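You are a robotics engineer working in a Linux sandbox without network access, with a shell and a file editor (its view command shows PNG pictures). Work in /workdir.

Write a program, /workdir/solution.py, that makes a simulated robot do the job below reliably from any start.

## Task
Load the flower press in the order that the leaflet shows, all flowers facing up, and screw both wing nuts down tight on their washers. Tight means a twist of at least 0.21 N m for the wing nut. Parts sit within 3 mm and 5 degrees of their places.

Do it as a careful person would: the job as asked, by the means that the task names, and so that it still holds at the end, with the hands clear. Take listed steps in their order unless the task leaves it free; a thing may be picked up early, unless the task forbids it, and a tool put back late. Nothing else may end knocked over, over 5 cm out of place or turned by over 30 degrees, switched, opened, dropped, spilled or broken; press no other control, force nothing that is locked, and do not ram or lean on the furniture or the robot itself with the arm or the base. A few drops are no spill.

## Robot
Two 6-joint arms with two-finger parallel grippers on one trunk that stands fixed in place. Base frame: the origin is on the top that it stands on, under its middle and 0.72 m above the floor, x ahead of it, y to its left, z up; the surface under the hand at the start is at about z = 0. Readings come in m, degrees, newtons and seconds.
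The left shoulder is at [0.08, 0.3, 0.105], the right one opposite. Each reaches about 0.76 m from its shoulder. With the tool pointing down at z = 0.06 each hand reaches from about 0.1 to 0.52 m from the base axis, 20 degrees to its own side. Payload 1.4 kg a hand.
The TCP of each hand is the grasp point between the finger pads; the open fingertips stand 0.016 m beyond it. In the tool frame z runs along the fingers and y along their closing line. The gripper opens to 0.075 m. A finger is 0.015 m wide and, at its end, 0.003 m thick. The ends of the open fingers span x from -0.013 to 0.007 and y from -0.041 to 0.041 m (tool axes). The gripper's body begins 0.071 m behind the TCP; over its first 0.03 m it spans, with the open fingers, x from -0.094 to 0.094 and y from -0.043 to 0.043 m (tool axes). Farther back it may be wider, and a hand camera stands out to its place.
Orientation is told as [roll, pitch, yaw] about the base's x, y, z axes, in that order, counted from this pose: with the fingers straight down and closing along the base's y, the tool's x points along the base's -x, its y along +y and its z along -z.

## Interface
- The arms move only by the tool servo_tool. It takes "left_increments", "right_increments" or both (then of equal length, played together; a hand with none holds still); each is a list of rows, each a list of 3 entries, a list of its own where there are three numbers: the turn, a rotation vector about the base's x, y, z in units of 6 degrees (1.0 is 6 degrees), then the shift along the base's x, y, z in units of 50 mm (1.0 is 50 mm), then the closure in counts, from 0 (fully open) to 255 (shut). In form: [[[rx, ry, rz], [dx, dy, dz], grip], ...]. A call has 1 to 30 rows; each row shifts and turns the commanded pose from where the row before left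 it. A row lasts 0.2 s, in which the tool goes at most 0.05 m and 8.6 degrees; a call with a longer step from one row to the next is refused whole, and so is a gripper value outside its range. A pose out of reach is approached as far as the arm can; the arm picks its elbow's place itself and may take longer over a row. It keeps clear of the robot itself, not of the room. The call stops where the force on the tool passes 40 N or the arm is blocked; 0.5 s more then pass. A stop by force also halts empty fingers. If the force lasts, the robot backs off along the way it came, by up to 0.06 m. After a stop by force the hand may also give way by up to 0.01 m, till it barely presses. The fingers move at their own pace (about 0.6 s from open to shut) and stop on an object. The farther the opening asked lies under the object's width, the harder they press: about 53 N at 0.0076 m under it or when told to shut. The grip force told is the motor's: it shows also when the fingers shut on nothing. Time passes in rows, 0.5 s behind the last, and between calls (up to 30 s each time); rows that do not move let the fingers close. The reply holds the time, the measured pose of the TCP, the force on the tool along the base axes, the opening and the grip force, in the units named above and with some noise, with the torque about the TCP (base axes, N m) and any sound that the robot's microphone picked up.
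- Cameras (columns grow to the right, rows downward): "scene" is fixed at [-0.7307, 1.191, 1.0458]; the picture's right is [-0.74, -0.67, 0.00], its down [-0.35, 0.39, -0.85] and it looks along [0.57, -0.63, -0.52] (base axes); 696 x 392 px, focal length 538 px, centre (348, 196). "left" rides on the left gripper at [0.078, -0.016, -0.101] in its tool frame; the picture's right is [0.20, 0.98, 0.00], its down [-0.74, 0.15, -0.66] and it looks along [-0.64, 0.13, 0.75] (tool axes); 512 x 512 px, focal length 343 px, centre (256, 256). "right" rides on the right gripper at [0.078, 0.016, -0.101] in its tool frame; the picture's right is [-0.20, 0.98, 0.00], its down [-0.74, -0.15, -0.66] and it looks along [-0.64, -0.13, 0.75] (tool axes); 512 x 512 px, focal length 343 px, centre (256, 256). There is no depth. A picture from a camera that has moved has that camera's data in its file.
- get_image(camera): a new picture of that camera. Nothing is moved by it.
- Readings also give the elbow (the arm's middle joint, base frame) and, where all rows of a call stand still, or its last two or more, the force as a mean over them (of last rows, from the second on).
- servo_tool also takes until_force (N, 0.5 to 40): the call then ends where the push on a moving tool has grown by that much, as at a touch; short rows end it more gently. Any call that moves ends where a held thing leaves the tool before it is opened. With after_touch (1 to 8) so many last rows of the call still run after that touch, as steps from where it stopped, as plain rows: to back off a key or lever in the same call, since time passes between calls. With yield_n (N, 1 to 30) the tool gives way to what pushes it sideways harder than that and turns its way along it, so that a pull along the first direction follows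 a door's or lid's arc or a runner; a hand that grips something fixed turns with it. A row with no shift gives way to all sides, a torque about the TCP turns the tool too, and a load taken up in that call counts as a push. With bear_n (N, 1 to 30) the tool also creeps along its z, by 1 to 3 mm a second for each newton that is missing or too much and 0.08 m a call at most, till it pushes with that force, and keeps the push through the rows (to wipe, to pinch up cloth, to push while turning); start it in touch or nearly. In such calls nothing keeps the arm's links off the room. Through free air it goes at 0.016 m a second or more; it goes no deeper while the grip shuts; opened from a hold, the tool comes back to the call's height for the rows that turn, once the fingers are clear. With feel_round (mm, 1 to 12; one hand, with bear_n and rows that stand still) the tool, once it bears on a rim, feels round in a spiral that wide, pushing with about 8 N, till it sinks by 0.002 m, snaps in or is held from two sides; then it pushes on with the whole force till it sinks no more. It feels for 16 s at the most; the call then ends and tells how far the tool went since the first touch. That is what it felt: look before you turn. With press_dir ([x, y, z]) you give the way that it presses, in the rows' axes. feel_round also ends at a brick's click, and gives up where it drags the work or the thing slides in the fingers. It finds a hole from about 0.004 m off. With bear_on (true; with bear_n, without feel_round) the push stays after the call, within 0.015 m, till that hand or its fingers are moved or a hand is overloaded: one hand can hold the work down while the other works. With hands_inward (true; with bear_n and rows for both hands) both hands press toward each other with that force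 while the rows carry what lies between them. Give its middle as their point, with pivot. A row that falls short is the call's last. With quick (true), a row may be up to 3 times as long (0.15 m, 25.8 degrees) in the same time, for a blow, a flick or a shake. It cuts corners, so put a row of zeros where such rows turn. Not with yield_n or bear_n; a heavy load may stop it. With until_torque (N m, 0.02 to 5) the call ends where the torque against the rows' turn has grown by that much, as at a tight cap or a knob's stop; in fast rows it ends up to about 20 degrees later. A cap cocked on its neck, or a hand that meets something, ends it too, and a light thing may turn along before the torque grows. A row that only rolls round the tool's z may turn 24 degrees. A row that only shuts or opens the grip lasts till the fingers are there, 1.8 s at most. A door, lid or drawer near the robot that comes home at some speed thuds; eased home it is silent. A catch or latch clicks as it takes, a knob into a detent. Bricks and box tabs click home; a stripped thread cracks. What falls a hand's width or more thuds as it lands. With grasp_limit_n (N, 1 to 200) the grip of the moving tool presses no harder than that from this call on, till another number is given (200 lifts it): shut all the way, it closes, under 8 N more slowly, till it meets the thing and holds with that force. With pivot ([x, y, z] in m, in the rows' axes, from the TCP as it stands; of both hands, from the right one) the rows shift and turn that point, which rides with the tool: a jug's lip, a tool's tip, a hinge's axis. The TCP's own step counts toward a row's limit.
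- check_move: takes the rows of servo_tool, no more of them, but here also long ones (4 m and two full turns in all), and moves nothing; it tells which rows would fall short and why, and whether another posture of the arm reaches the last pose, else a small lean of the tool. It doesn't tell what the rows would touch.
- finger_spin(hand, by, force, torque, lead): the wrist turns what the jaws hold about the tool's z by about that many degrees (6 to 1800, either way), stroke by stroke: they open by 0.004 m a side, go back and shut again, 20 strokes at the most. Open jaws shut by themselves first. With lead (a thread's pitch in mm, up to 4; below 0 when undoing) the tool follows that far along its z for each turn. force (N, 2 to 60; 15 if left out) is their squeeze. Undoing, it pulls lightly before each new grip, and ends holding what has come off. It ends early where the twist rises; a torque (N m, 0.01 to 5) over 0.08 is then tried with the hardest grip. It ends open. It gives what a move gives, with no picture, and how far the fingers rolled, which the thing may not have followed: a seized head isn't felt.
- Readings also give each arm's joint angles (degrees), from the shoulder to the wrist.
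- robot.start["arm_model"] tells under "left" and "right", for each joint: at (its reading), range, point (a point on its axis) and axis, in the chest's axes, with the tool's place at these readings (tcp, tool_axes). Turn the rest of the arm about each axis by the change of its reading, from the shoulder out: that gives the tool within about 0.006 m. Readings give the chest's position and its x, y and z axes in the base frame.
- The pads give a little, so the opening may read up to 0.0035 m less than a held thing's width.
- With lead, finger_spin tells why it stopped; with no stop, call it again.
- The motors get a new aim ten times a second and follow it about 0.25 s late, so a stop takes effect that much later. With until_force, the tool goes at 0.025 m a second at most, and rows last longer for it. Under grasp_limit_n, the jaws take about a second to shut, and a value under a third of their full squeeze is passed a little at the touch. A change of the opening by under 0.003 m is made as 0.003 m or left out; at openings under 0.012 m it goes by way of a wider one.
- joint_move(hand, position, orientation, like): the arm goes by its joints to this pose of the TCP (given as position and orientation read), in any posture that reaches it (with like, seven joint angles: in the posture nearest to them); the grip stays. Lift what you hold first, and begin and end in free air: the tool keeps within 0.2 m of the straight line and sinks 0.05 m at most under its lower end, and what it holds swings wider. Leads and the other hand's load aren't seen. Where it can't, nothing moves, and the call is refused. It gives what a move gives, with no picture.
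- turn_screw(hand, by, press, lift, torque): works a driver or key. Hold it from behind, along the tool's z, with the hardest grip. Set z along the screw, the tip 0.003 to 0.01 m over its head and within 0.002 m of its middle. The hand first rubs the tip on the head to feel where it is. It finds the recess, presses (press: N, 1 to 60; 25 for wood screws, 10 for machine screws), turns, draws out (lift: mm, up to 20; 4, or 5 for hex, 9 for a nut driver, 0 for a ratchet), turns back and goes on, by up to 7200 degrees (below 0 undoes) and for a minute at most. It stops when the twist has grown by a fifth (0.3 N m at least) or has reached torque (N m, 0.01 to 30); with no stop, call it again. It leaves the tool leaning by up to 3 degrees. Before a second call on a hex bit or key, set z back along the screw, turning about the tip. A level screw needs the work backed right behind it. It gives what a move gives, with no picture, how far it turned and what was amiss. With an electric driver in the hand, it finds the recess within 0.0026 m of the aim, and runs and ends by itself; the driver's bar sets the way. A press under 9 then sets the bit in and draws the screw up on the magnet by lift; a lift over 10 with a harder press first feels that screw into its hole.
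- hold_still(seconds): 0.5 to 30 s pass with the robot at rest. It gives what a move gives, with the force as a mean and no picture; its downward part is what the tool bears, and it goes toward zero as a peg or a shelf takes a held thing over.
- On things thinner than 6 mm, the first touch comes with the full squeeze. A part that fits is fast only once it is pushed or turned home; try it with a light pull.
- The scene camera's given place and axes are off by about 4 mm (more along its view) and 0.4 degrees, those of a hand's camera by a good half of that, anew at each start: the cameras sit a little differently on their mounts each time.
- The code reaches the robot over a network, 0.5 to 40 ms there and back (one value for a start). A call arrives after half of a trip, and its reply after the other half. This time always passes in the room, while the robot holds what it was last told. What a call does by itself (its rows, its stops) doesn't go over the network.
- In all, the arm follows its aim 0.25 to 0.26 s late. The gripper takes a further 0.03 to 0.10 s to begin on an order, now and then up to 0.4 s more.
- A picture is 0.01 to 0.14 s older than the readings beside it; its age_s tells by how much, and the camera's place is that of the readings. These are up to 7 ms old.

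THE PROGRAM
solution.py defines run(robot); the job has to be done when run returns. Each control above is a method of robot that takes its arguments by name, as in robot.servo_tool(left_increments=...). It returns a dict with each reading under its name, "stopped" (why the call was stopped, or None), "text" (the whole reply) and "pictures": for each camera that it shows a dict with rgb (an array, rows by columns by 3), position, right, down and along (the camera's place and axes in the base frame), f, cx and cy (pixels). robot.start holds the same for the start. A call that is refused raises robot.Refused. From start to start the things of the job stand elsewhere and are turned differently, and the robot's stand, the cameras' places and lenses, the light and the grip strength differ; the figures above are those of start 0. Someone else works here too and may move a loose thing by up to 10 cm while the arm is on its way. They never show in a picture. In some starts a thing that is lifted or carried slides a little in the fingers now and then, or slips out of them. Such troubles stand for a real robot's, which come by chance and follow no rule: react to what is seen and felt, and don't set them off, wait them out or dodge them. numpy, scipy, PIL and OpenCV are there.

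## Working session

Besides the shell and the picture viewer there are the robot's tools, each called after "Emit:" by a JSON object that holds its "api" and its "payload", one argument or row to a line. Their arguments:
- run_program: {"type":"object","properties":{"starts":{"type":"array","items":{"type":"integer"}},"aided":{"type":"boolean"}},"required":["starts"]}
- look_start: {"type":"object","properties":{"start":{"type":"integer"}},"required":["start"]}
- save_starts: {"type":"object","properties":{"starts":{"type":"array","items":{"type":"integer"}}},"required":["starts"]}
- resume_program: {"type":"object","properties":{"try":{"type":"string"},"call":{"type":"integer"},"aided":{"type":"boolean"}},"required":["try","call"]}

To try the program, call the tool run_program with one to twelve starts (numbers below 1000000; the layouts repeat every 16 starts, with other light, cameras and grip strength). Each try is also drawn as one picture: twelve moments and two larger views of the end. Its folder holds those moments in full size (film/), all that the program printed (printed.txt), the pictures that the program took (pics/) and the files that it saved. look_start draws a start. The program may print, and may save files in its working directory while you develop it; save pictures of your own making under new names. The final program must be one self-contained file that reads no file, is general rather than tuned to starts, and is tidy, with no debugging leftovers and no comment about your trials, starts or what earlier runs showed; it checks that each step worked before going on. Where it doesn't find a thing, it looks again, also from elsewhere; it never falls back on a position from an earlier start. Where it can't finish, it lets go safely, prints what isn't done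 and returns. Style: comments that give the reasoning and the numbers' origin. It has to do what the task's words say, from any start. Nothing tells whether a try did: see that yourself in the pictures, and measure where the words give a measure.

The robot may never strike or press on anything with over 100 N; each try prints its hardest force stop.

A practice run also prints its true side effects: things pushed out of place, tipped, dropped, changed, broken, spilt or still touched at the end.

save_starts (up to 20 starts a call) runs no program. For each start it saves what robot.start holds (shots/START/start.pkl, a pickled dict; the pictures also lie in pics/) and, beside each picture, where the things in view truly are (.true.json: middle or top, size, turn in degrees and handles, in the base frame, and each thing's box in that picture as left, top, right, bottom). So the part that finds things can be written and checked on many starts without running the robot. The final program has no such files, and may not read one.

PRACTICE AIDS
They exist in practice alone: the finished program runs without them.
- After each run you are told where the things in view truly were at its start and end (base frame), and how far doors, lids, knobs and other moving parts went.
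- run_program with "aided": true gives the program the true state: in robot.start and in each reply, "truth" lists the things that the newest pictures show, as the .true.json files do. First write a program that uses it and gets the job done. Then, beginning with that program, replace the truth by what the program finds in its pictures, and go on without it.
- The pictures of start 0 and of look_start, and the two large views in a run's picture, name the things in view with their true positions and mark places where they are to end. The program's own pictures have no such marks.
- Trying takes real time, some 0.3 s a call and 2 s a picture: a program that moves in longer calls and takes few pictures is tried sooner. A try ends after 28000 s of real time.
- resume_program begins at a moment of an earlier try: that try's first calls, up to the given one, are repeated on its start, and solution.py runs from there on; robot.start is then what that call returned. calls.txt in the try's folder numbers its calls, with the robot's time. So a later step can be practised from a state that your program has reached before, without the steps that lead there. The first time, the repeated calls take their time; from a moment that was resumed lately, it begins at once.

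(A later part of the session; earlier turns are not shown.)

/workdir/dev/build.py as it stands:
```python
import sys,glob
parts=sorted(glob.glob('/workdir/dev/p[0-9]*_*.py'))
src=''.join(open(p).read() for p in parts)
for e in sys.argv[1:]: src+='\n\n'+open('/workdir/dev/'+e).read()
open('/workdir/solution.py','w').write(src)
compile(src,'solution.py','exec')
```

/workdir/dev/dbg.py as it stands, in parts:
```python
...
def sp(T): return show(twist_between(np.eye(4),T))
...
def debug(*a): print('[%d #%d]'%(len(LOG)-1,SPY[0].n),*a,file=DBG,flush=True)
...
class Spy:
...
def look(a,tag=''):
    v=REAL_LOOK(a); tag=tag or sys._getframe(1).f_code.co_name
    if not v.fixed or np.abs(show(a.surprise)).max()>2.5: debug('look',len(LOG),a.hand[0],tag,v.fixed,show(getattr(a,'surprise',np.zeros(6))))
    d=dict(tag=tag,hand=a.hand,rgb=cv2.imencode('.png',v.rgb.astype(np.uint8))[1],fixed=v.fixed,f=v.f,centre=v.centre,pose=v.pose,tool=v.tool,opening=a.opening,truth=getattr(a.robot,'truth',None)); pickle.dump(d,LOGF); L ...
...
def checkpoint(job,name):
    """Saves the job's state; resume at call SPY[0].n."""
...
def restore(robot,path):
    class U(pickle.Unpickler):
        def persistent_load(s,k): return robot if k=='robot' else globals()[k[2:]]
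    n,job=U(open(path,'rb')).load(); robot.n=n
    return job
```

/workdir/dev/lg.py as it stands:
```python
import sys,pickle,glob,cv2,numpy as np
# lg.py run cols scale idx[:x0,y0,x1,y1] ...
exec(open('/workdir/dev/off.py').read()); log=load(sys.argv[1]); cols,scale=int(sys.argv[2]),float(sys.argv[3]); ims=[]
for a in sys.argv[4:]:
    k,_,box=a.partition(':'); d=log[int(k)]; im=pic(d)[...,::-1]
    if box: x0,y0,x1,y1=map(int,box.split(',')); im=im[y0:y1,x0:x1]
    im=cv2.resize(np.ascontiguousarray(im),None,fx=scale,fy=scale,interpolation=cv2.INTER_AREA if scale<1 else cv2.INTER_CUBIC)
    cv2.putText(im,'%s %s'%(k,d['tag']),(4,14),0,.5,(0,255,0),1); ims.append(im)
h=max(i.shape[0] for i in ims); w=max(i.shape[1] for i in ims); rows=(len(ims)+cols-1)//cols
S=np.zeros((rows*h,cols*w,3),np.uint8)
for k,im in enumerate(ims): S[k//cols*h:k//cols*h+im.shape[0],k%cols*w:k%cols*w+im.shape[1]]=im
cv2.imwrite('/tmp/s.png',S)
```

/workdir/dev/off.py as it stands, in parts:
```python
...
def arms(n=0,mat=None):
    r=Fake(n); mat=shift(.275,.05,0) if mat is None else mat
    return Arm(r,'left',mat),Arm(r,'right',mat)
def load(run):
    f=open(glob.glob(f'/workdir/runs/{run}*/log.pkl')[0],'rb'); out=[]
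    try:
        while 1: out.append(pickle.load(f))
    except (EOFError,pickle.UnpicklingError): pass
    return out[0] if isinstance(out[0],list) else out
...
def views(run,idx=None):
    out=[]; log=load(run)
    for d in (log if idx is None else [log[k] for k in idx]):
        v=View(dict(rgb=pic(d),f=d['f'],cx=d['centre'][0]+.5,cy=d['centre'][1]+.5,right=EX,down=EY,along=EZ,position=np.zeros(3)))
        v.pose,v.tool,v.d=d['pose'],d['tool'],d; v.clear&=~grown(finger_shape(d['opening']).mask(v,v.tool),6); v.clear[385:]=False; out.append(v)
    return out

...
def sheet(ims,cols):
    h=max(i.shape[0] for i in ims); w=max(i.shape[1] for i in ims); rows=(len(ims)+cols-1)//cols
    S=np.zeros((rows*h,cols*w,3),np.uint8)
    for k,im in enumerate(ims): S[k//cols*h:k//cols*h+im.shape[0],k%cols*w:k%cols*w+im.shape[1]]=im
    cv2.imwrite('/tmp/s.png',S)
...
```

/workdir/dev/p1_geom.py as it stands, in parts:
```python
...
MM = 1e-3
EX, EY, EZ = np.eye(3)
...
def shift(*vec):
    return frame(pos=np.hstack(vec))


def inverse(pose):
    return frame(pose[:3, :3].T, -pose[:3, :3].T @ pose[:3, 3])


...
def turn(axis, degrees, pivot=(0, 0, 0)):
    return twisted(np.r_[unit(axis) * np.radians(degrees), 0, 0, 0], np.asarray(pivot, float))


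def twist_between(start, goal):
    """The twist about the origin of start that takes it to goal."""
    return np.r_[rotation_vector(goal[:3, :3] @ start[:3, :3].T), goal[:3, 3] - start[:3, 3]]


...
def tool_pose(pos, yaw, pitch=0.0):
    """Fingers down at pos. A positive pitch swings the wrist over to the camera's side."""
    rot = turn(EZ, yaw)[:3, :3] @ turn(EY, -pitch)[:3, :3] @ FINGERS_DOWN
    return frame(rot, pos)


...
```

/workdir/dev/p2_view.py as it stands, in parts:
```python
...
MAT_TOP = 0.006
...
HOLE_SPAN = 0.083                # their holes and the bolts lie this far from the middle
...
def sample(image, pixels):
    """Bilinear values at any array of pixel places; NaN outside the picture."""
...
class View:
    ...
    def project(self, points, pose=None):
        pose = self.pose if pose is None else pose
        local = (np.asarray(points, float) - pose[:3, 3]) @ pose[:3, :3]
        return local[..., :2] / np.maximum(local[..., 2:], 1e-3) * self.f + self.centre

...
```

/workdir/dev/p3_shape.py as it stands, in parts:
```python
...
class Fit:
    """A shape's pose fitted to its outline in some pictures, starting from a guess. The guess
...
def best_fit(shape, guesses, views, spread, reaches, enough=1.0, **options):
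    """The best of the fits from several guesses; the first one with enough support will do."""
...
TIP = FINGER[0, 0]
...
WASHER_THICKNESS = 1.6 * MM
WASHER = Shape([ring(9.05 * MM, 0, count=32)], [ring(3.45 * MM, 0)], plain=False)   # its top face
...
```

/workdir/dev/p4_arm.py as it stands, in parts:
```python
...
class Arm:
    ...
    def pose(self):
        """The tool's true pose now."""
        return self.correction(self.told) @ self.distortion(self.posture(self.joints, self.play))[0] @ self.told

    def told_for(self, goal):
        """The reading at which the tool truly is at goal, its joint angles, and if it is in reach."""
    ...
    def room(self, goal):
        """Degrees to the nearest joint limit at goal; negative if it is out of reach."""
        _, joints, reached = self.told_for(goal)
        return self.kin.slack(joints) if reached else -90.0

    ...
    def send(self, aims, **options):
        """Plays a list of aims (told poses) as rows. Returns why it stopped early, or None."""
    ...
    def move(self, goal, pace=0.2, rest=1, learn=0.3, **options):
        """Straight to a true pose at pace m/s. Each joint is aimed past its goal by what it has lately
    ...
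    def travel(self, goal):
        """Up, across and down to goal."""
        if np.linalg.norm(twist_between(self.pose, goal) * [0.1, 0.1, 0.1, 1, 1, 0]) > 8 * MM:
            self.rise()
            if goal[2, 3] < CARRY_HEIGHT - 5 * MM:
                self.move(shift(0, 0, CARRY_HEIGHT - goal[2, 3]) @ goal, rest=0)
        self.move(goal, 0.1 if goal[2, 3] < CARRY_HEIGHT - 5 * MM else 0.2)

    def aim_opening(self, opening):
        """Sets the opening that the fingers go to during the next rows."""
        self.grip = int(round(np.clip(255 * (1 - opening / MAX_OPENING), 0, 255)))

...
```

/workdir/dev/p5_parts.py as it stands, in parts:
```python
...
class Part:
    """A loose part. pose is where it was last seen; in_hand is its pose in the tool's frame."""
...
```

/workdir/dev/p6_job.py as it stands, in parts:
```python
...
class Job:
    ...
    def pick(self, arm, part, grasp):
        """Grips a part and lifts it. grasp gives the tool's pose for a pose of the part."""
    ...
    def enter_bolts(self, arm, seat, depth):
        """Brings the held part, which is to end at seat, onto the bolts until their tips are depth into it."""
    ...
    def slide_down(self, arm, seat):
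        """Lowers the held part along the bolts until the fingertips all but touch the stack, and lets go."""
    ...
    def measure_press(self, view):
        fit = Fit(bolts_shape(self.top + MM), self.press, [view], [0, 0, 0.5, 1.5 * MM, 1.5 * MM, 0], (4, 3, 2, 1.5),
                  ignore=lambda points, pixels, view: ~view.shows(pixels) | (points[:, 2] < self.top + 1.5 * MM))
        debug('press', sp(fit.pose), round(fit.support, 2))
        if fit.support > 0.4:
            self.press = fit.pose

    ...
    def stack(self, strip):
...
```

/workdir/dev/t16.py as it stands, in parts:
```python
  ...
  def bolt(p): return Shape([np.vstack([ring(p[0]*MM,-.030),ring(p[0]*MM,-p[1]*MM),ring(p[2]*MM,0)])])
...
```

```bash
cd /workdir/dev; sed -i "s#f'/workdir/runs/{run}\*/log.pkl'#f'/workdir/runs/{run}/log.pkl' if '_' in run else f'/workdir/runs/{run}*/log.pkl'#" off.py; python3 lg.py 017_start8 3 0.95 30:0,0,512,400 41:0,0,512,400 51:0,0,512,400 9:0,0,512,400 10:0,0,512,400 64:0,0,512,400
```

```text
(no output)
```

View /tmp/s.png

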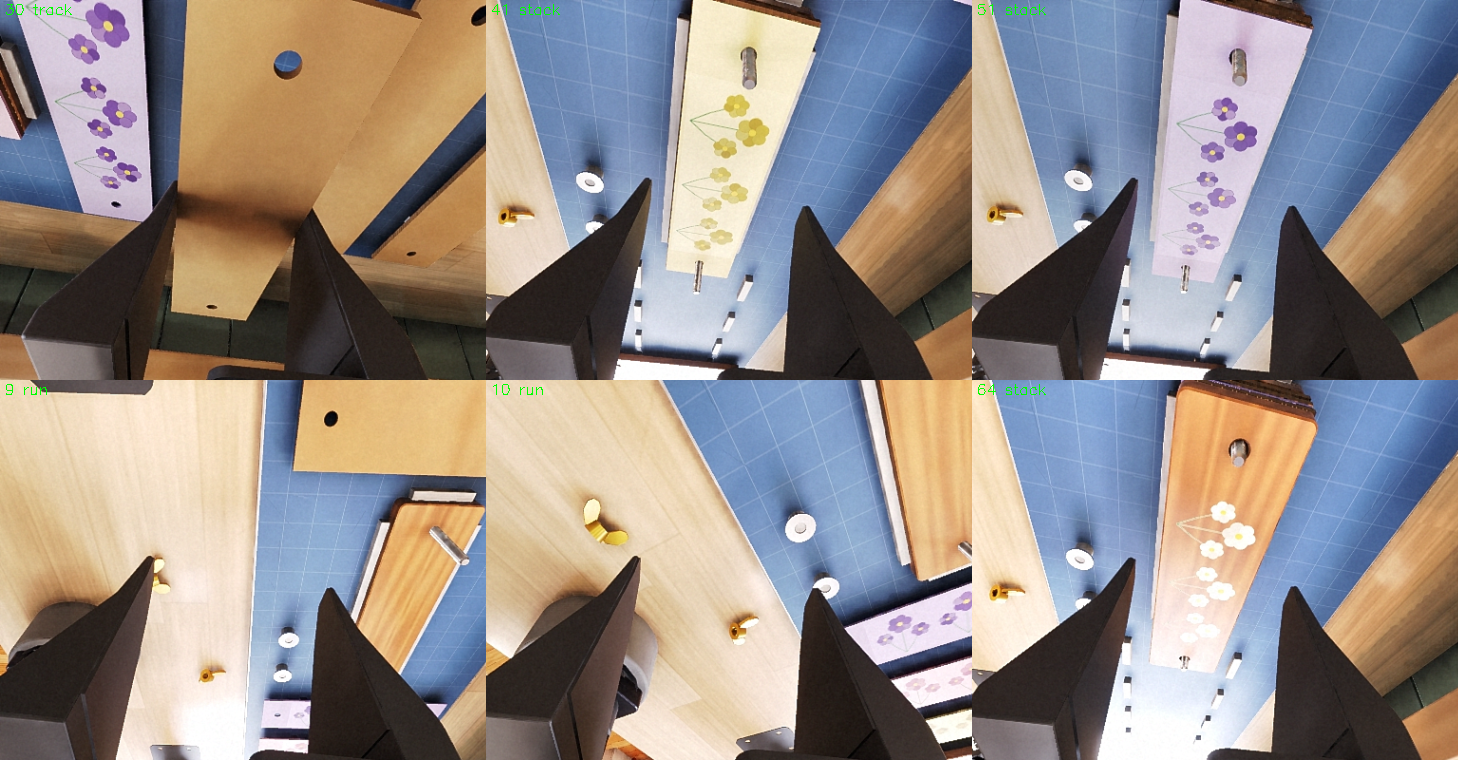

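```bash
cd /workdir; ls runs/017_start10/film; python3 - <<'E'
import cv2,glob
fs=sorted(glob.glob('/workdir/runs/017_start10/film/*'))
for f in fs: print(f,cv2.imread(f).shape)
E
```

```text
00_0s.png
01_22s.png
02_45s.png
03_62s.png
04_80s.png
05_107s.png
06_128s.png
07_163s.png
08_196s.png
09_231s.png
10_286s.png
11_329s.png
/workdir/runs/017_start10/film/00_0s.png (400, 640, 3)
/workdir/runs/017_start10/film/01_22s.png (400, 640, 3)
/workdir/runs/017_start10/film/02_45s.png (400, 640, 3)
/workdir/runs/017_start10/film/03_62s.png (400, 640, 3)
/workdir/runs/017_start10/film/04_80s.png (400, 640, 3)
/workdir/runs/017_start10/film/05_107s.png (400, 640, 3)
/workdir/runs/017_start10/film/06_128s.png (400, 640, 3)
/workdir/runs/017_start10/film/07_163s.png (400, 640, 3)
/workdir/runs/017_start10/film/08_196s.png (400, 640, 3)
/workdir/runs/017_start10/film/09_231s.png (400, 640, 3)
/workdir/runs/017_start10/film/10_286s.png (400, 640, 3)
/workdir/runs/017_start10/film/11_329s.png (400, 640, 3)
```

View /workdir/runs/017_start10/film.png

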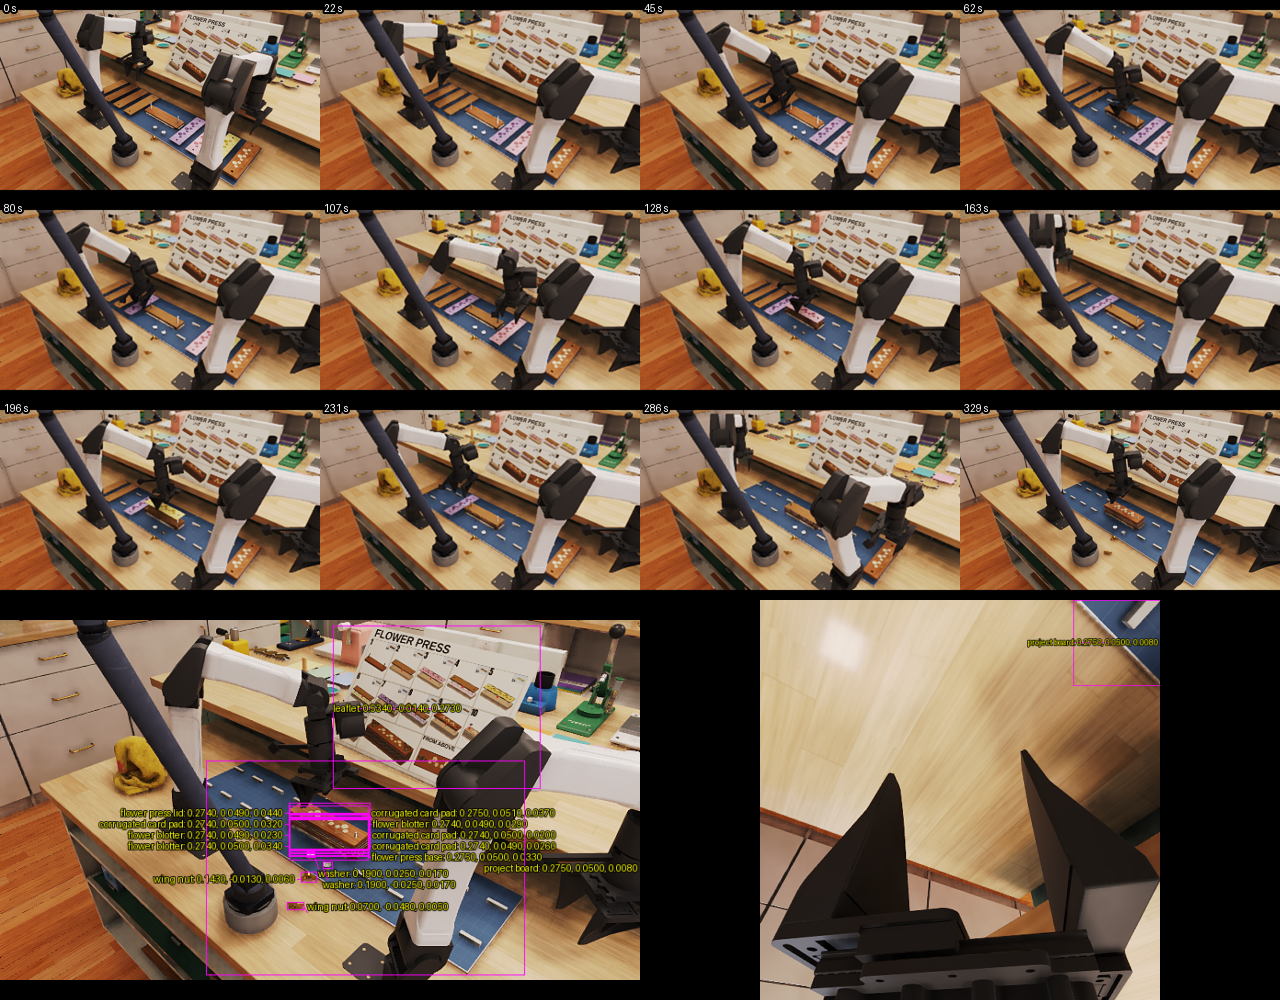

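```bash
cd /workdir/dev; python3 - <<'E'
exec(open('off.py').read())
for mat in(.05,.25):
  L,R=arms(0,shift(.275,mat,0))
  for y in(.083,-.083):
    print(mat,y,[(yaw,int(L.room(tool_pose((0,y,.078),yaw)))) for yaw in range(-180,121,30)])
E
cat > e8.py <<'E'
def rows_to(arm,goals):
    rows=[]; before=arm.aim
    for g in goals:
        told=arm.told_for(g)[0]; st=twist_between(before,told); rows.append([(np.degrees(st[:3])/6).tolist(),(st[3:]/.05).tolist(),arm.grip]); before=told
    return {arm.hand+'_increments':rows}
def run(robot):
    print([k for k in robot.start])
    robot=Spy(robot); job=restore(robot,'/workdir/runs/017_start8/ck_lid.pkl'); L,R=job.arms
    B=L.to_mat
    for k,(p,yaw,pi) in enumerate([((.08,.009,.017),-116,0),((.08,.009,.017),-90,0),((.08,.009,.017),-180,0),((.08,.009,.017),-180,20),((.1,.009,.017),-90,0),((.12,.009,.017),-90,0),((.14,.009,.017),-90,0),((.07,-.048,.017),-149,0),((.072,.054,.017),-158,0),((.067,.118,.017),-29,0),((.067,.118,.017),-119,0)]):
        g=B@tool_pose(p,yaw,pi); r=robot.check_move(**rows_to(L,[B@tool_pose((.2,.05,.095),yaw,0),shift(0,0,.08)@g,g])); debug(p,yaw,pi,round(L.room(g)),r['text'][:400],[k for k in r] if k==0 else '')
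    # touch
    L.aim_opening(.03); g=tool_pose((-.075,.07,MAT_TOP+TIP),-45); L.travel(shift(0,0,.006)@g); L.look()
    for d in(3,2,1,0,-1,-2,-3,-4,-6,-8):
        if d>=0: L.move(shift(0,0,d*MM)@g,.02)
        else: L.send([shift(0,0,-(1 if d>-5 else 2)*MM)@L.aim]*2)
        L.send([L.aim]*3); v=L.look(); debug('touch',d,sp(inverse(g)@v.tool),round((v.tool[2,3]-g[2,3])*1e3,2),L.reply['left_mean force'],(L.told[:3,3]-L.aim[:3,3])*1e3)
    L.move(shift(0,0,.01)@g)
    for k,y in enumerate((-.025,-.075)):
        w=Part('washer',WASHER,.018,10,[[0,0,-WASHER_THICKNESS]]); w.pose=shift(-.085,y,.0175)@turn(EZ,-90)
        job.locate=lambda part,view,guess,sl: best_fit(part.shape,[guess@shift(x,y,0) for x,y in sl],[view],[1,1,0,3*MM,3*MM,.3*MM],(6,4,2.5,1.5),.55)
        job.pick(L,w,lambda pose: tool_pose(pose[:3,3]+[0,0,TIP-3.2*MM],-90))
        seat=shift(0,0,job.top+WASHER_THICKNESS)@job.press@shift((2*k-1)*HOLE_SPAN,0,0)
        job.enter_bolts(L,seat,3.5*MM); job.slide_down(L,seat)
        L.aim_opening(.06); L.travel(job.press@tool_pose((-.045,0,.1),0,10)); v=L.look(); f=Fit(WASHER,seat,[v],[1,1,0,2*MM,2*MM,1*MM]); debug('washer',sp(inverse(seat)@f.pose),f.support); job.measure_press(v)
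    del job.locate
    checkpoint(job,'washers')
E
python3 build.py dbg.py e8.py
```

```text
0.05 0.083 [(-180, -18), (-150, 14), (-120, 23), (-90, 22), (-60, 22), (-30, 22), (0, 22), (30, 23), (60, 23), (90, -1), (120, -35)]
0.05 -0.083 [(-180, 0), (-150, 16), (-120, 13), (-90, 10), (-60, 9), (-30, 10), (0, 12), (30, 15), (60, 7), (90, -25), (120, -58)]
0.25 0.083 [(-180, -51), (-150, -35), (-120, 0), (-90, 22), (-60, 22), (-30, 23), (0, 23), (30, 23), (60, 23), (90, 22), (120, 17)]
0.25 -0.083 [(-180, -24), (-150, 8), (-120, 23), (-90, 23), (-60, 23), (-30, 22), (0, 23), (30, 23), (60, 23), (90, 5), (120, -27)]
```

Emit:
{"api": "resume_program", "payload": {
  "try": "017_start8",
  "call": 280,
  "aided": true
}}

```text
start 8: the program crashed; ended at 375 s after 64 calls; force stops 0; side effects: fp washer0 is still touched; picture: runs/018_start8/film.png
truly, at the start (base frame, m): corrugated card pad middle [0.275, 0.195, 0.017], turned 0.0 degrees; flower blotter middle [0.275, -0.177, 0.016], turned 0.0 degrees; corrugated card pad middle [0.275, 0.277, 0.017], turned 0.0 degrees; flower blotter middle [0.275, -0.259, 0.016], turned 0.0 degrees; corrugated card pad middle [0.275, 0.359, 0.017], turned 0.0 degrees; flower blotter middle [0.275, -0.095, 0.016], turned 0.0 degrees; corrugated card pad middle [0.275, 0.441, 0.017], turned 0.0 degrees; flower press lid middle [0.275, -0.34, 0.02], turned 0.0 degrees; flower press base middle [0.275, 0.05, 0.033], turned -90.0 degrees; project board middle [0.275, 0.05, 0.008], turned -90.0 degrees; leaflet middle [0.513, 0.103, 0.273], turned -90.0 degrees; filled resin mould middle [0.7, 0.33, 0.146], turned 90.0 degrees; yellow t-shirt middle [0.14, 0.64, 0.032], its own corners (two of the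 hem, then the upper outer ends) [[0.144, 0.561, 0.001], [0.141, 0.633, 0.001], [0.244, 0.679, 0.001], [0.065, 0.579, 0.001]], the middle of its top edge [0.165, 0.734, 0.002], 21% lying open; round gift tag middle [0.715, -0.332, 0.154], turned 90.0 degrees; dish of teal paint middle [0.71, 0.44, 0.148], turned 90.0 degrees
truly, at the end (base frame, m): corrugated card pad middle [0.275, 0.051, 0.026], turned -90.0 degrees; corrugated card pad middle [0.276, 0.051, 0.032], turned -90.0 degrees; flower blotter middle [0.276, 0.051, 0.034], turned -90.0 degrees; corrugated card pad middle [0.276, 0.051, 0.037], turned -90.0 degrees; flower press lid middle [0.276, 0.051, 0.044], turned -90.0 degrees; washer middle [0.277, 0.125, 0.064], turned -91.0 degrees; washer middle [0.19, -0.025, 0.017], turned -90.0 degrees; wing nut middle [0.117, -0.044, 0.005], turned 38.0 degrees; flower press base middle [0.275, 0.05, 0.033], turned -90.0 degrees; project board middle [0.275, 0.05, 0.008], turned -90.0 degrees; leaflet middle [0.513, 0.103, 0.273], turned -90.0 degrees; leaflet middle [0.037, -0.403, -0.187], turned -90.0 degrees
['stopped', 'text', 'time_s', 'left_position', 'left_orientation', 'left_force', 'left_wrist_torque', 'left_gripper_width', 'left_finger_force', 'left_joint angles', 'left_elbow', 'right_position', 'right_orientation', 'right_force', 'right_wrist_torque', 'right_gripper_width', 'right_finger_force', 'right_joint angles', 'right_elbow', 'chest position', 'chest axes', 'taken', 'truth', 'pictures', 'arm_model']
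Traceback (most recent call last):
  File "solution.py", line 1097, in run
    job.enter_bolts(L,seat,3.5*MM); job.slide_down(L,seat)
    ~~~~~~~~~~~~~~~^^^^^^^^^^^^^^^
  File "solution.py", line 961, in enter_bolts
    self.track(arm)
    ~~~~~~~~~~^^^^^
  File "solution.py", line 908, in track
    raise Trouble(f"the {part.name} does not show in the {arm.hand} hand")
<run_path>.Trouble: the washer does not show in the left hand
```

```bash
cd /workdir/dev; cat ../runs/018_start8/debug.txt | cut -c1-420; python3 lg.py 018 4 2.2 11:180,130,340,290 12:180,130,340,290 13:180,130,340,290 14:180,130,340,290  15:180,130,340,290 16:180,130,340,290 17:180,130,340,290 || python3 lg.py 018 4 2.2 11:180,130,340,290 12:180,130,340,290 13:180,130,340,290 14:180,130,340,290
```

```text
[-1 #281] (0.08, 0.009, 0.017) -116 0 38 left hand would fall short: row 3 (row 3: the arm would meet the robot's body; short by 0.072 m and 0.0 degrees; no clear posture reaches the last pose from here) ['stopped', 'text', 'left hand would fall short', 'truth', 'pictures']
[-1 #282] (0.08, 0.009, 0.017) -90 0 38 left hand would fall short: row 3 (row 3: the arm would meet the robot's body; short by 0.056 m and 0.0 degrees; no clear posture reaches the last pose from here) 
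[-1 #283] (0.08, 0.009, 0.017) -180 0 29 left hand would fall short: row 2, 3 (row 2: the arm would meet the robot's body; short by 0.019 m and 0.0 degrees; no clear posture reaches the last pose from here; it does with the tool turned by [3.0, 30.0, -3.0] degrees about the base axes) 
[-1 #284] (0.08, 0.009, 0.017) -180 20 17 left hand would fall short: row 3 (row 3: the arm would meet the robot's body; short by 0.029 m and 0.0 degrees; no clear posture reaches the last pose from here; it does with the tool turned by [-9.0, 12.0, 2.0] degrees about the base axes) 
[-1 #285] (0.1, 0.009, 0.017) -90 0 38 left hand would fall short: row 3 (row 3: the arm would meet the robot's body; short by 0.014 m and 0.0 degrees; no clear posture reaches the last pose from here; it does with the tool turned by [2.0, 15.0, -1.0] degrees about the base axes) 
[-1 #286] (0.12, 0.009, 0.017) -90 0 37 every row is in reach 
[-1 #287] (0.14, 0.009, 0.017) -90 0 37 every row is in reach 
[-1 #288] (0.07, -0.048, 0.017) -149 0 34 left hand would fall short: row 3 (row 3: the arm would meet the robot's body; short by 0.03 m and 0.0 degrees; no clear posture reaches the last pose from here; it does with the tool turned by [10.0, 28.0, -2.0] degrees about the base axes) 
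[-1 #289] (0.072, 0.054, 0.017) -158 0 41 left hand would fall short: row 2, 3 (row 2: the arm would meet the robot's body; short by 0.021 m and 0.0 degrees; no clear posture reaches the last pose from here) 
[-1 #290] (0.067, 0.118, 0.017) -29 0 38 every row is in reach 
[-1 #291] (0.067, 0.118, 0.017) -119 0 41 left hand would fall short: row 3 (row 3: the arm would meet the robot's body; short by 0.006 m and 0.0 degrees; no clear posture reaches the last pose from here; it does with the tool turned by [-15.0, -3.0, 0.0] degrees about the base axes) 
[1 #297] touch 3 [ 0.37  0.37  0.06  1.1  -0.76 -4.43] 4.43 [0.76, -1.66, 4.13] [-3.32  2.53  1.08]
[2 #300] touch 2 [ 0.26  0.46 -0.1   1.15 -0.48 -3.78] 3.78 [-3.0, -0.5, 7.92] [-4.36  2.7   1.57]
[3 #303] touch 1 [ 0.27  0.29 -0.03  2.15 -0.3  -2.67] 2.67 [0.02, -1.26, 7.88] [-5.39  3.27  0.85]
[4 #306] touch 0 [ 0.1   0.51 -0.01  2.46 -0.22 -1.83] 1.83 [-3.24, 0.97, 12.31] [-6.14  3.68  1.88]
[5 #309] touch -1 [ 0.1   0.52 -0.02  2.54 -0.22 -1.79] 1.79 [-3.17, 0.73, 11.84] [-6.14  3.78  2.78]
[6 #312] touch -2 [ 0.06  0.7  -0.05  2.89 -0.31 -1.28] 1.28 [-3.5, -0.25, 14.77] [-6.64  4.08  2.98]
[7 #315] touch -3 [ 0.07  0.67 -0.01  3.44 -0.41 -0.49] 0.49 [-3.66, -0.82, 17.37] [-6.94  4.48  3.38]
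[8 #318] touch -4 [ 0.08  0.71 -0.05  3.44 -0.39 -0.5 ] 0.5 [-6.41, 0.27, 19.7] [-6.74  4.68  4.18]
[9 #321] touch -6 [ 0.08  0.7  -0.05  3.47 -0.39 -0.52] 0.52 [-3.13, -1.54, 24.58] [-7.34  5.28  5.18]
[10 #324] touch -8 [ 0.04  0.74 -0.06  3.45 -0.41 -0.5 ] 0.5 [-2.37, -1.48, 25.74] [-8.24  6.38  6.08]
[11 #329] hover washer [ -0.01   0.05 -90.   -85.12 -24.99  17.49] 0.74
[12 #336] track [ -0.12  -0.43 -89.92 -85.14 -25.46  82.64] slip [ 0.18 -0.16  0.08  0.13 -0.46  0.61] 0.61 True
[13 #339] track [  0.92   0.23 -90.22   0.96  83.36  67.05] slip [ 0.21  0.74  0.07 -0.51 -0.25  0.81] 0.71 True
[14 #342] track [-10.89 -11.19 -89.99   1.29  90.45  57.74] slip [  0.23 -13.94  -0.13  -7.47   0.99  -1.03] 0.4 True
[14 #342] entered 0.6 [1.2  7.06] [-2.81]
[15 #344] track [ -7.26  -7.73 -90.24   1.03  83.69  64.62] slip [ 0.05 -9.15 -0.11 -0.46 -1.29 -1.3 ] 0.31 TrueTraceback (most recent call last):
  File "/workdir/dev/lg.py", line 5, in <module>
    k,_,box=a.partition(':'); d=log[int(k)]; im=pic(d)[...,::-1]
                                ~~~^^^^^^^^
IndexError: list index out of range
```

View /tmp/s.png

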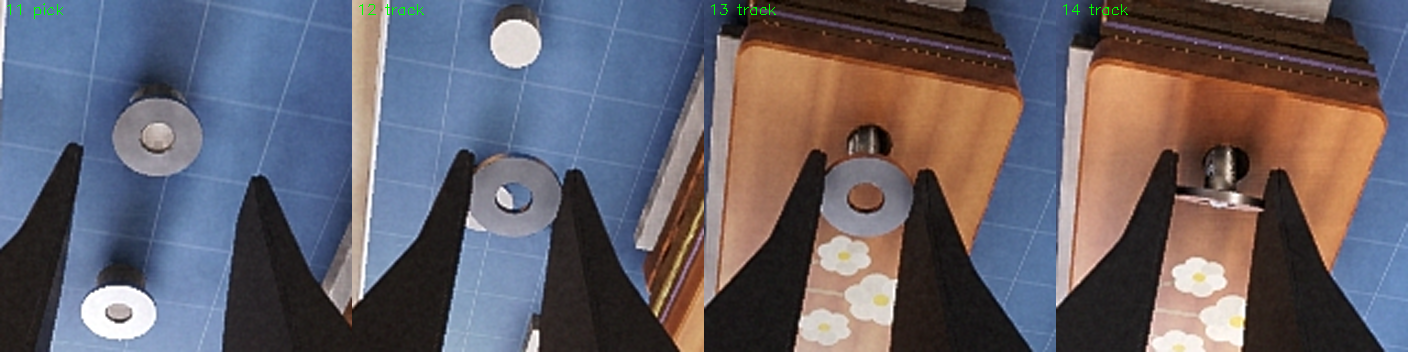

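```bash
cd /workdir/dev
python3 - <<'E'
exec(open('off.py').read())
# measure rails, cradle, pedestals in ortho
vs=views('017_start8',[64,56,46])
ims=[]
for v,z in ((vs[0],.015),(vs[0],.016)):
    xs,ys=np.arange(-.12,.12,.0005),np.arange(.12,-.26,-.0005)
    g=np.stack(np.broadcast_arrays(xs[None,:],ys[:,None],z),-1)
    im=np.nan_to_num(sample(v.rgb,v.project(g))).astype(np.uint8)[...,::-1].copy()
    for x in np.arange(-.1,.11,.02): cv2.line(im,(int((x+.12)/.0005),0),(int((x+.12)/.0005),12),(0,0,255)); cv2.putText(im,'%d'%round(x*1e3),(int((x+.12)/.0005)-10,24),0,.35,(0,0,255))
    ims.append(im); break
v=views('017_start8',[59])[0]
xs,ys=np.arange(-.12,.12,.0005),np.arange(-.02,-.4,-.0005)
g=np.stack(np.broadcast_arrays(xs[None,:],ys[:,None],.015),-1)
ims.append(np.nan_to_num(sample(v.rgb,v.project(g))).astype(np.uint8)[...,::-1].copy())
v=views('017_start8',[12])[0]
xs,ys=np.arange(-.12,.12,.0005),np.arange(.12,-.26,-.0005)
g=np.stack(np.broadcast_arrays(xs[None,:],ys[:,None],.014),-1)
ims.append(np.nan_to_num(sample(v.rgb,v.project(g))).astype(np.uint8)[...,::-1].copy())
sheet(ims,3)
E
```

```text
(no output)
```

View /tmp/s.png

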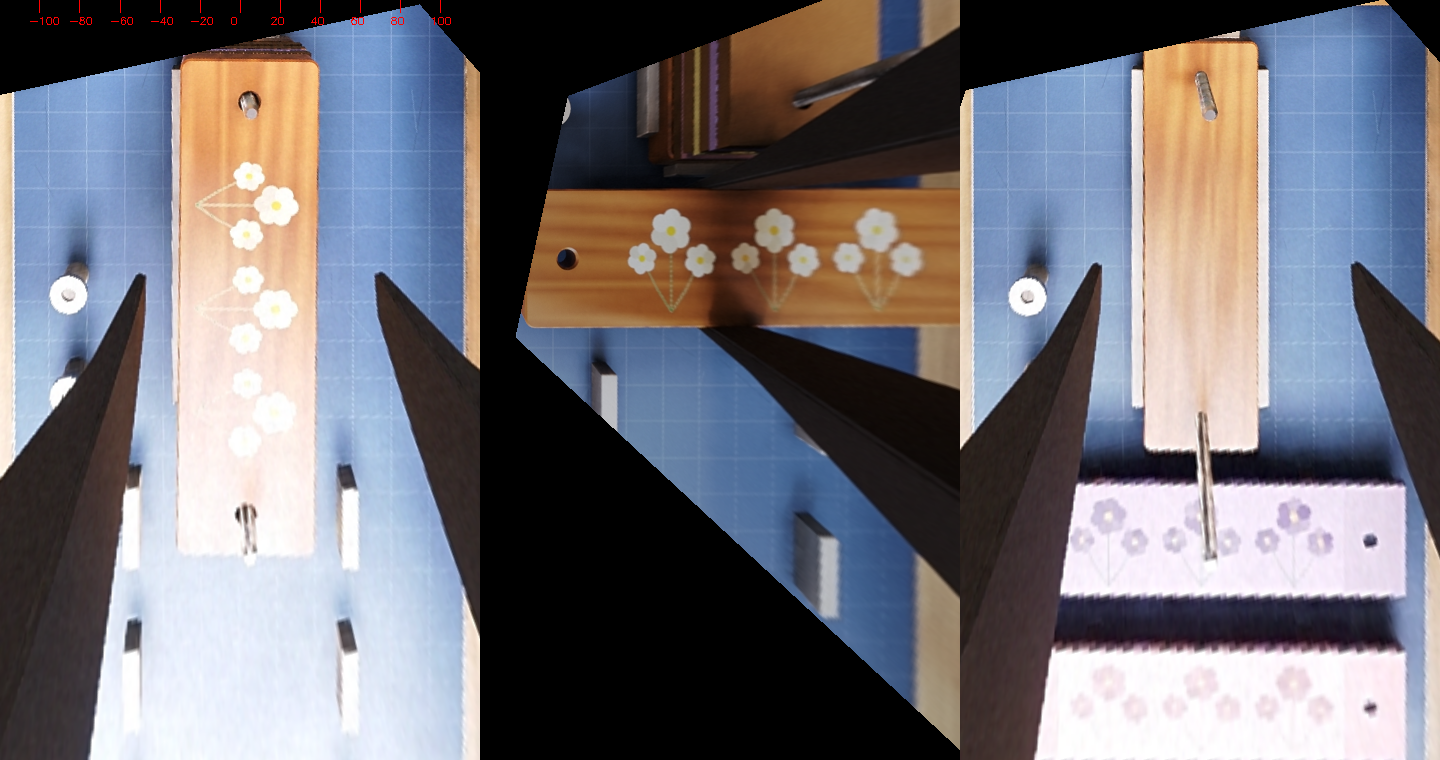

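```bash
cd /workdir/dev; python3 - <<'E'
exec(open('off.py').read())
for s in(8,2,5,10):
    class U(pickle.Unpickler):
        def persistent_load(s,k): return None if k=='robot' else globals()[k[2:]]
    n,job=U(open(f'../runs/017_start{s}/ck_lid.pkl','rb')).load()
    for a in job.arms: print(s,a.hand,np.degrees(a.leads).round(2).tolist(), sp(a.seen_mount@inverse(a.mount))[2:])
E
```

```text
8 left [[0.01, -0.21, -0.44, -0.24, -0.57, -0.57], [0.07, 0.3, -0.42, 0.5, 0.22, 0.68]] [-0.04  0.52  0.6  -2.31]
8 right [[0.05, -0.08, -0.43, -0.62, -0.35, -0.52], [0.47, 0.29, -0.21, 0.35, 0.51, 0.7]] [ 0.01 -0.48  0.17  2.46]
2 left [[0.2, -0.31, -0.32, -0.18, -0.26, -0.05], [0.33, 0.12, -0.15, 0.75, 0.6, 0.91]] [-0.   -1.07 -1.39  1.99]
2 right [[-0.33, -0.1, -0.44, -0.47, -0.39, -1.07], [-0.05, 0.21, -0.13, 0.63, 0.24, 0.29]] [ 0.17  0.68 -1.1   2.03]
5 left [[0.07, 0.15, -0.18, -0.69, -0.32, -0.22], [0.24, 0.33, -0.1, 0.48, 0.59, 0.79]] [ 0.26 -0.75 -2.33 -0.58]
5 right [[-0.33, -0.11, -0.13, -0.57, -0.27, -0.97], [0.02, 0.37, -0.16, 0.29, 0.36, 0.27]] [0.04 0.72 0.5  2.05]
10 left [[0.31, -0.41, -0.0, -0.56, -0.28, -0.06], [0.56, 0.03, 0.18, 0.38, 0.52, 1.1]] [-0.16  1.78 -0.43 -0.9 ]
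10 right [[-0.21, -0.2, -0.16, -0.7, -0.3, -0.53], [-0.08, 0.03, 0.26, 0.37, 0.5, 0.04]] [-0.02  1.63  1.95 -1.4 ]
```

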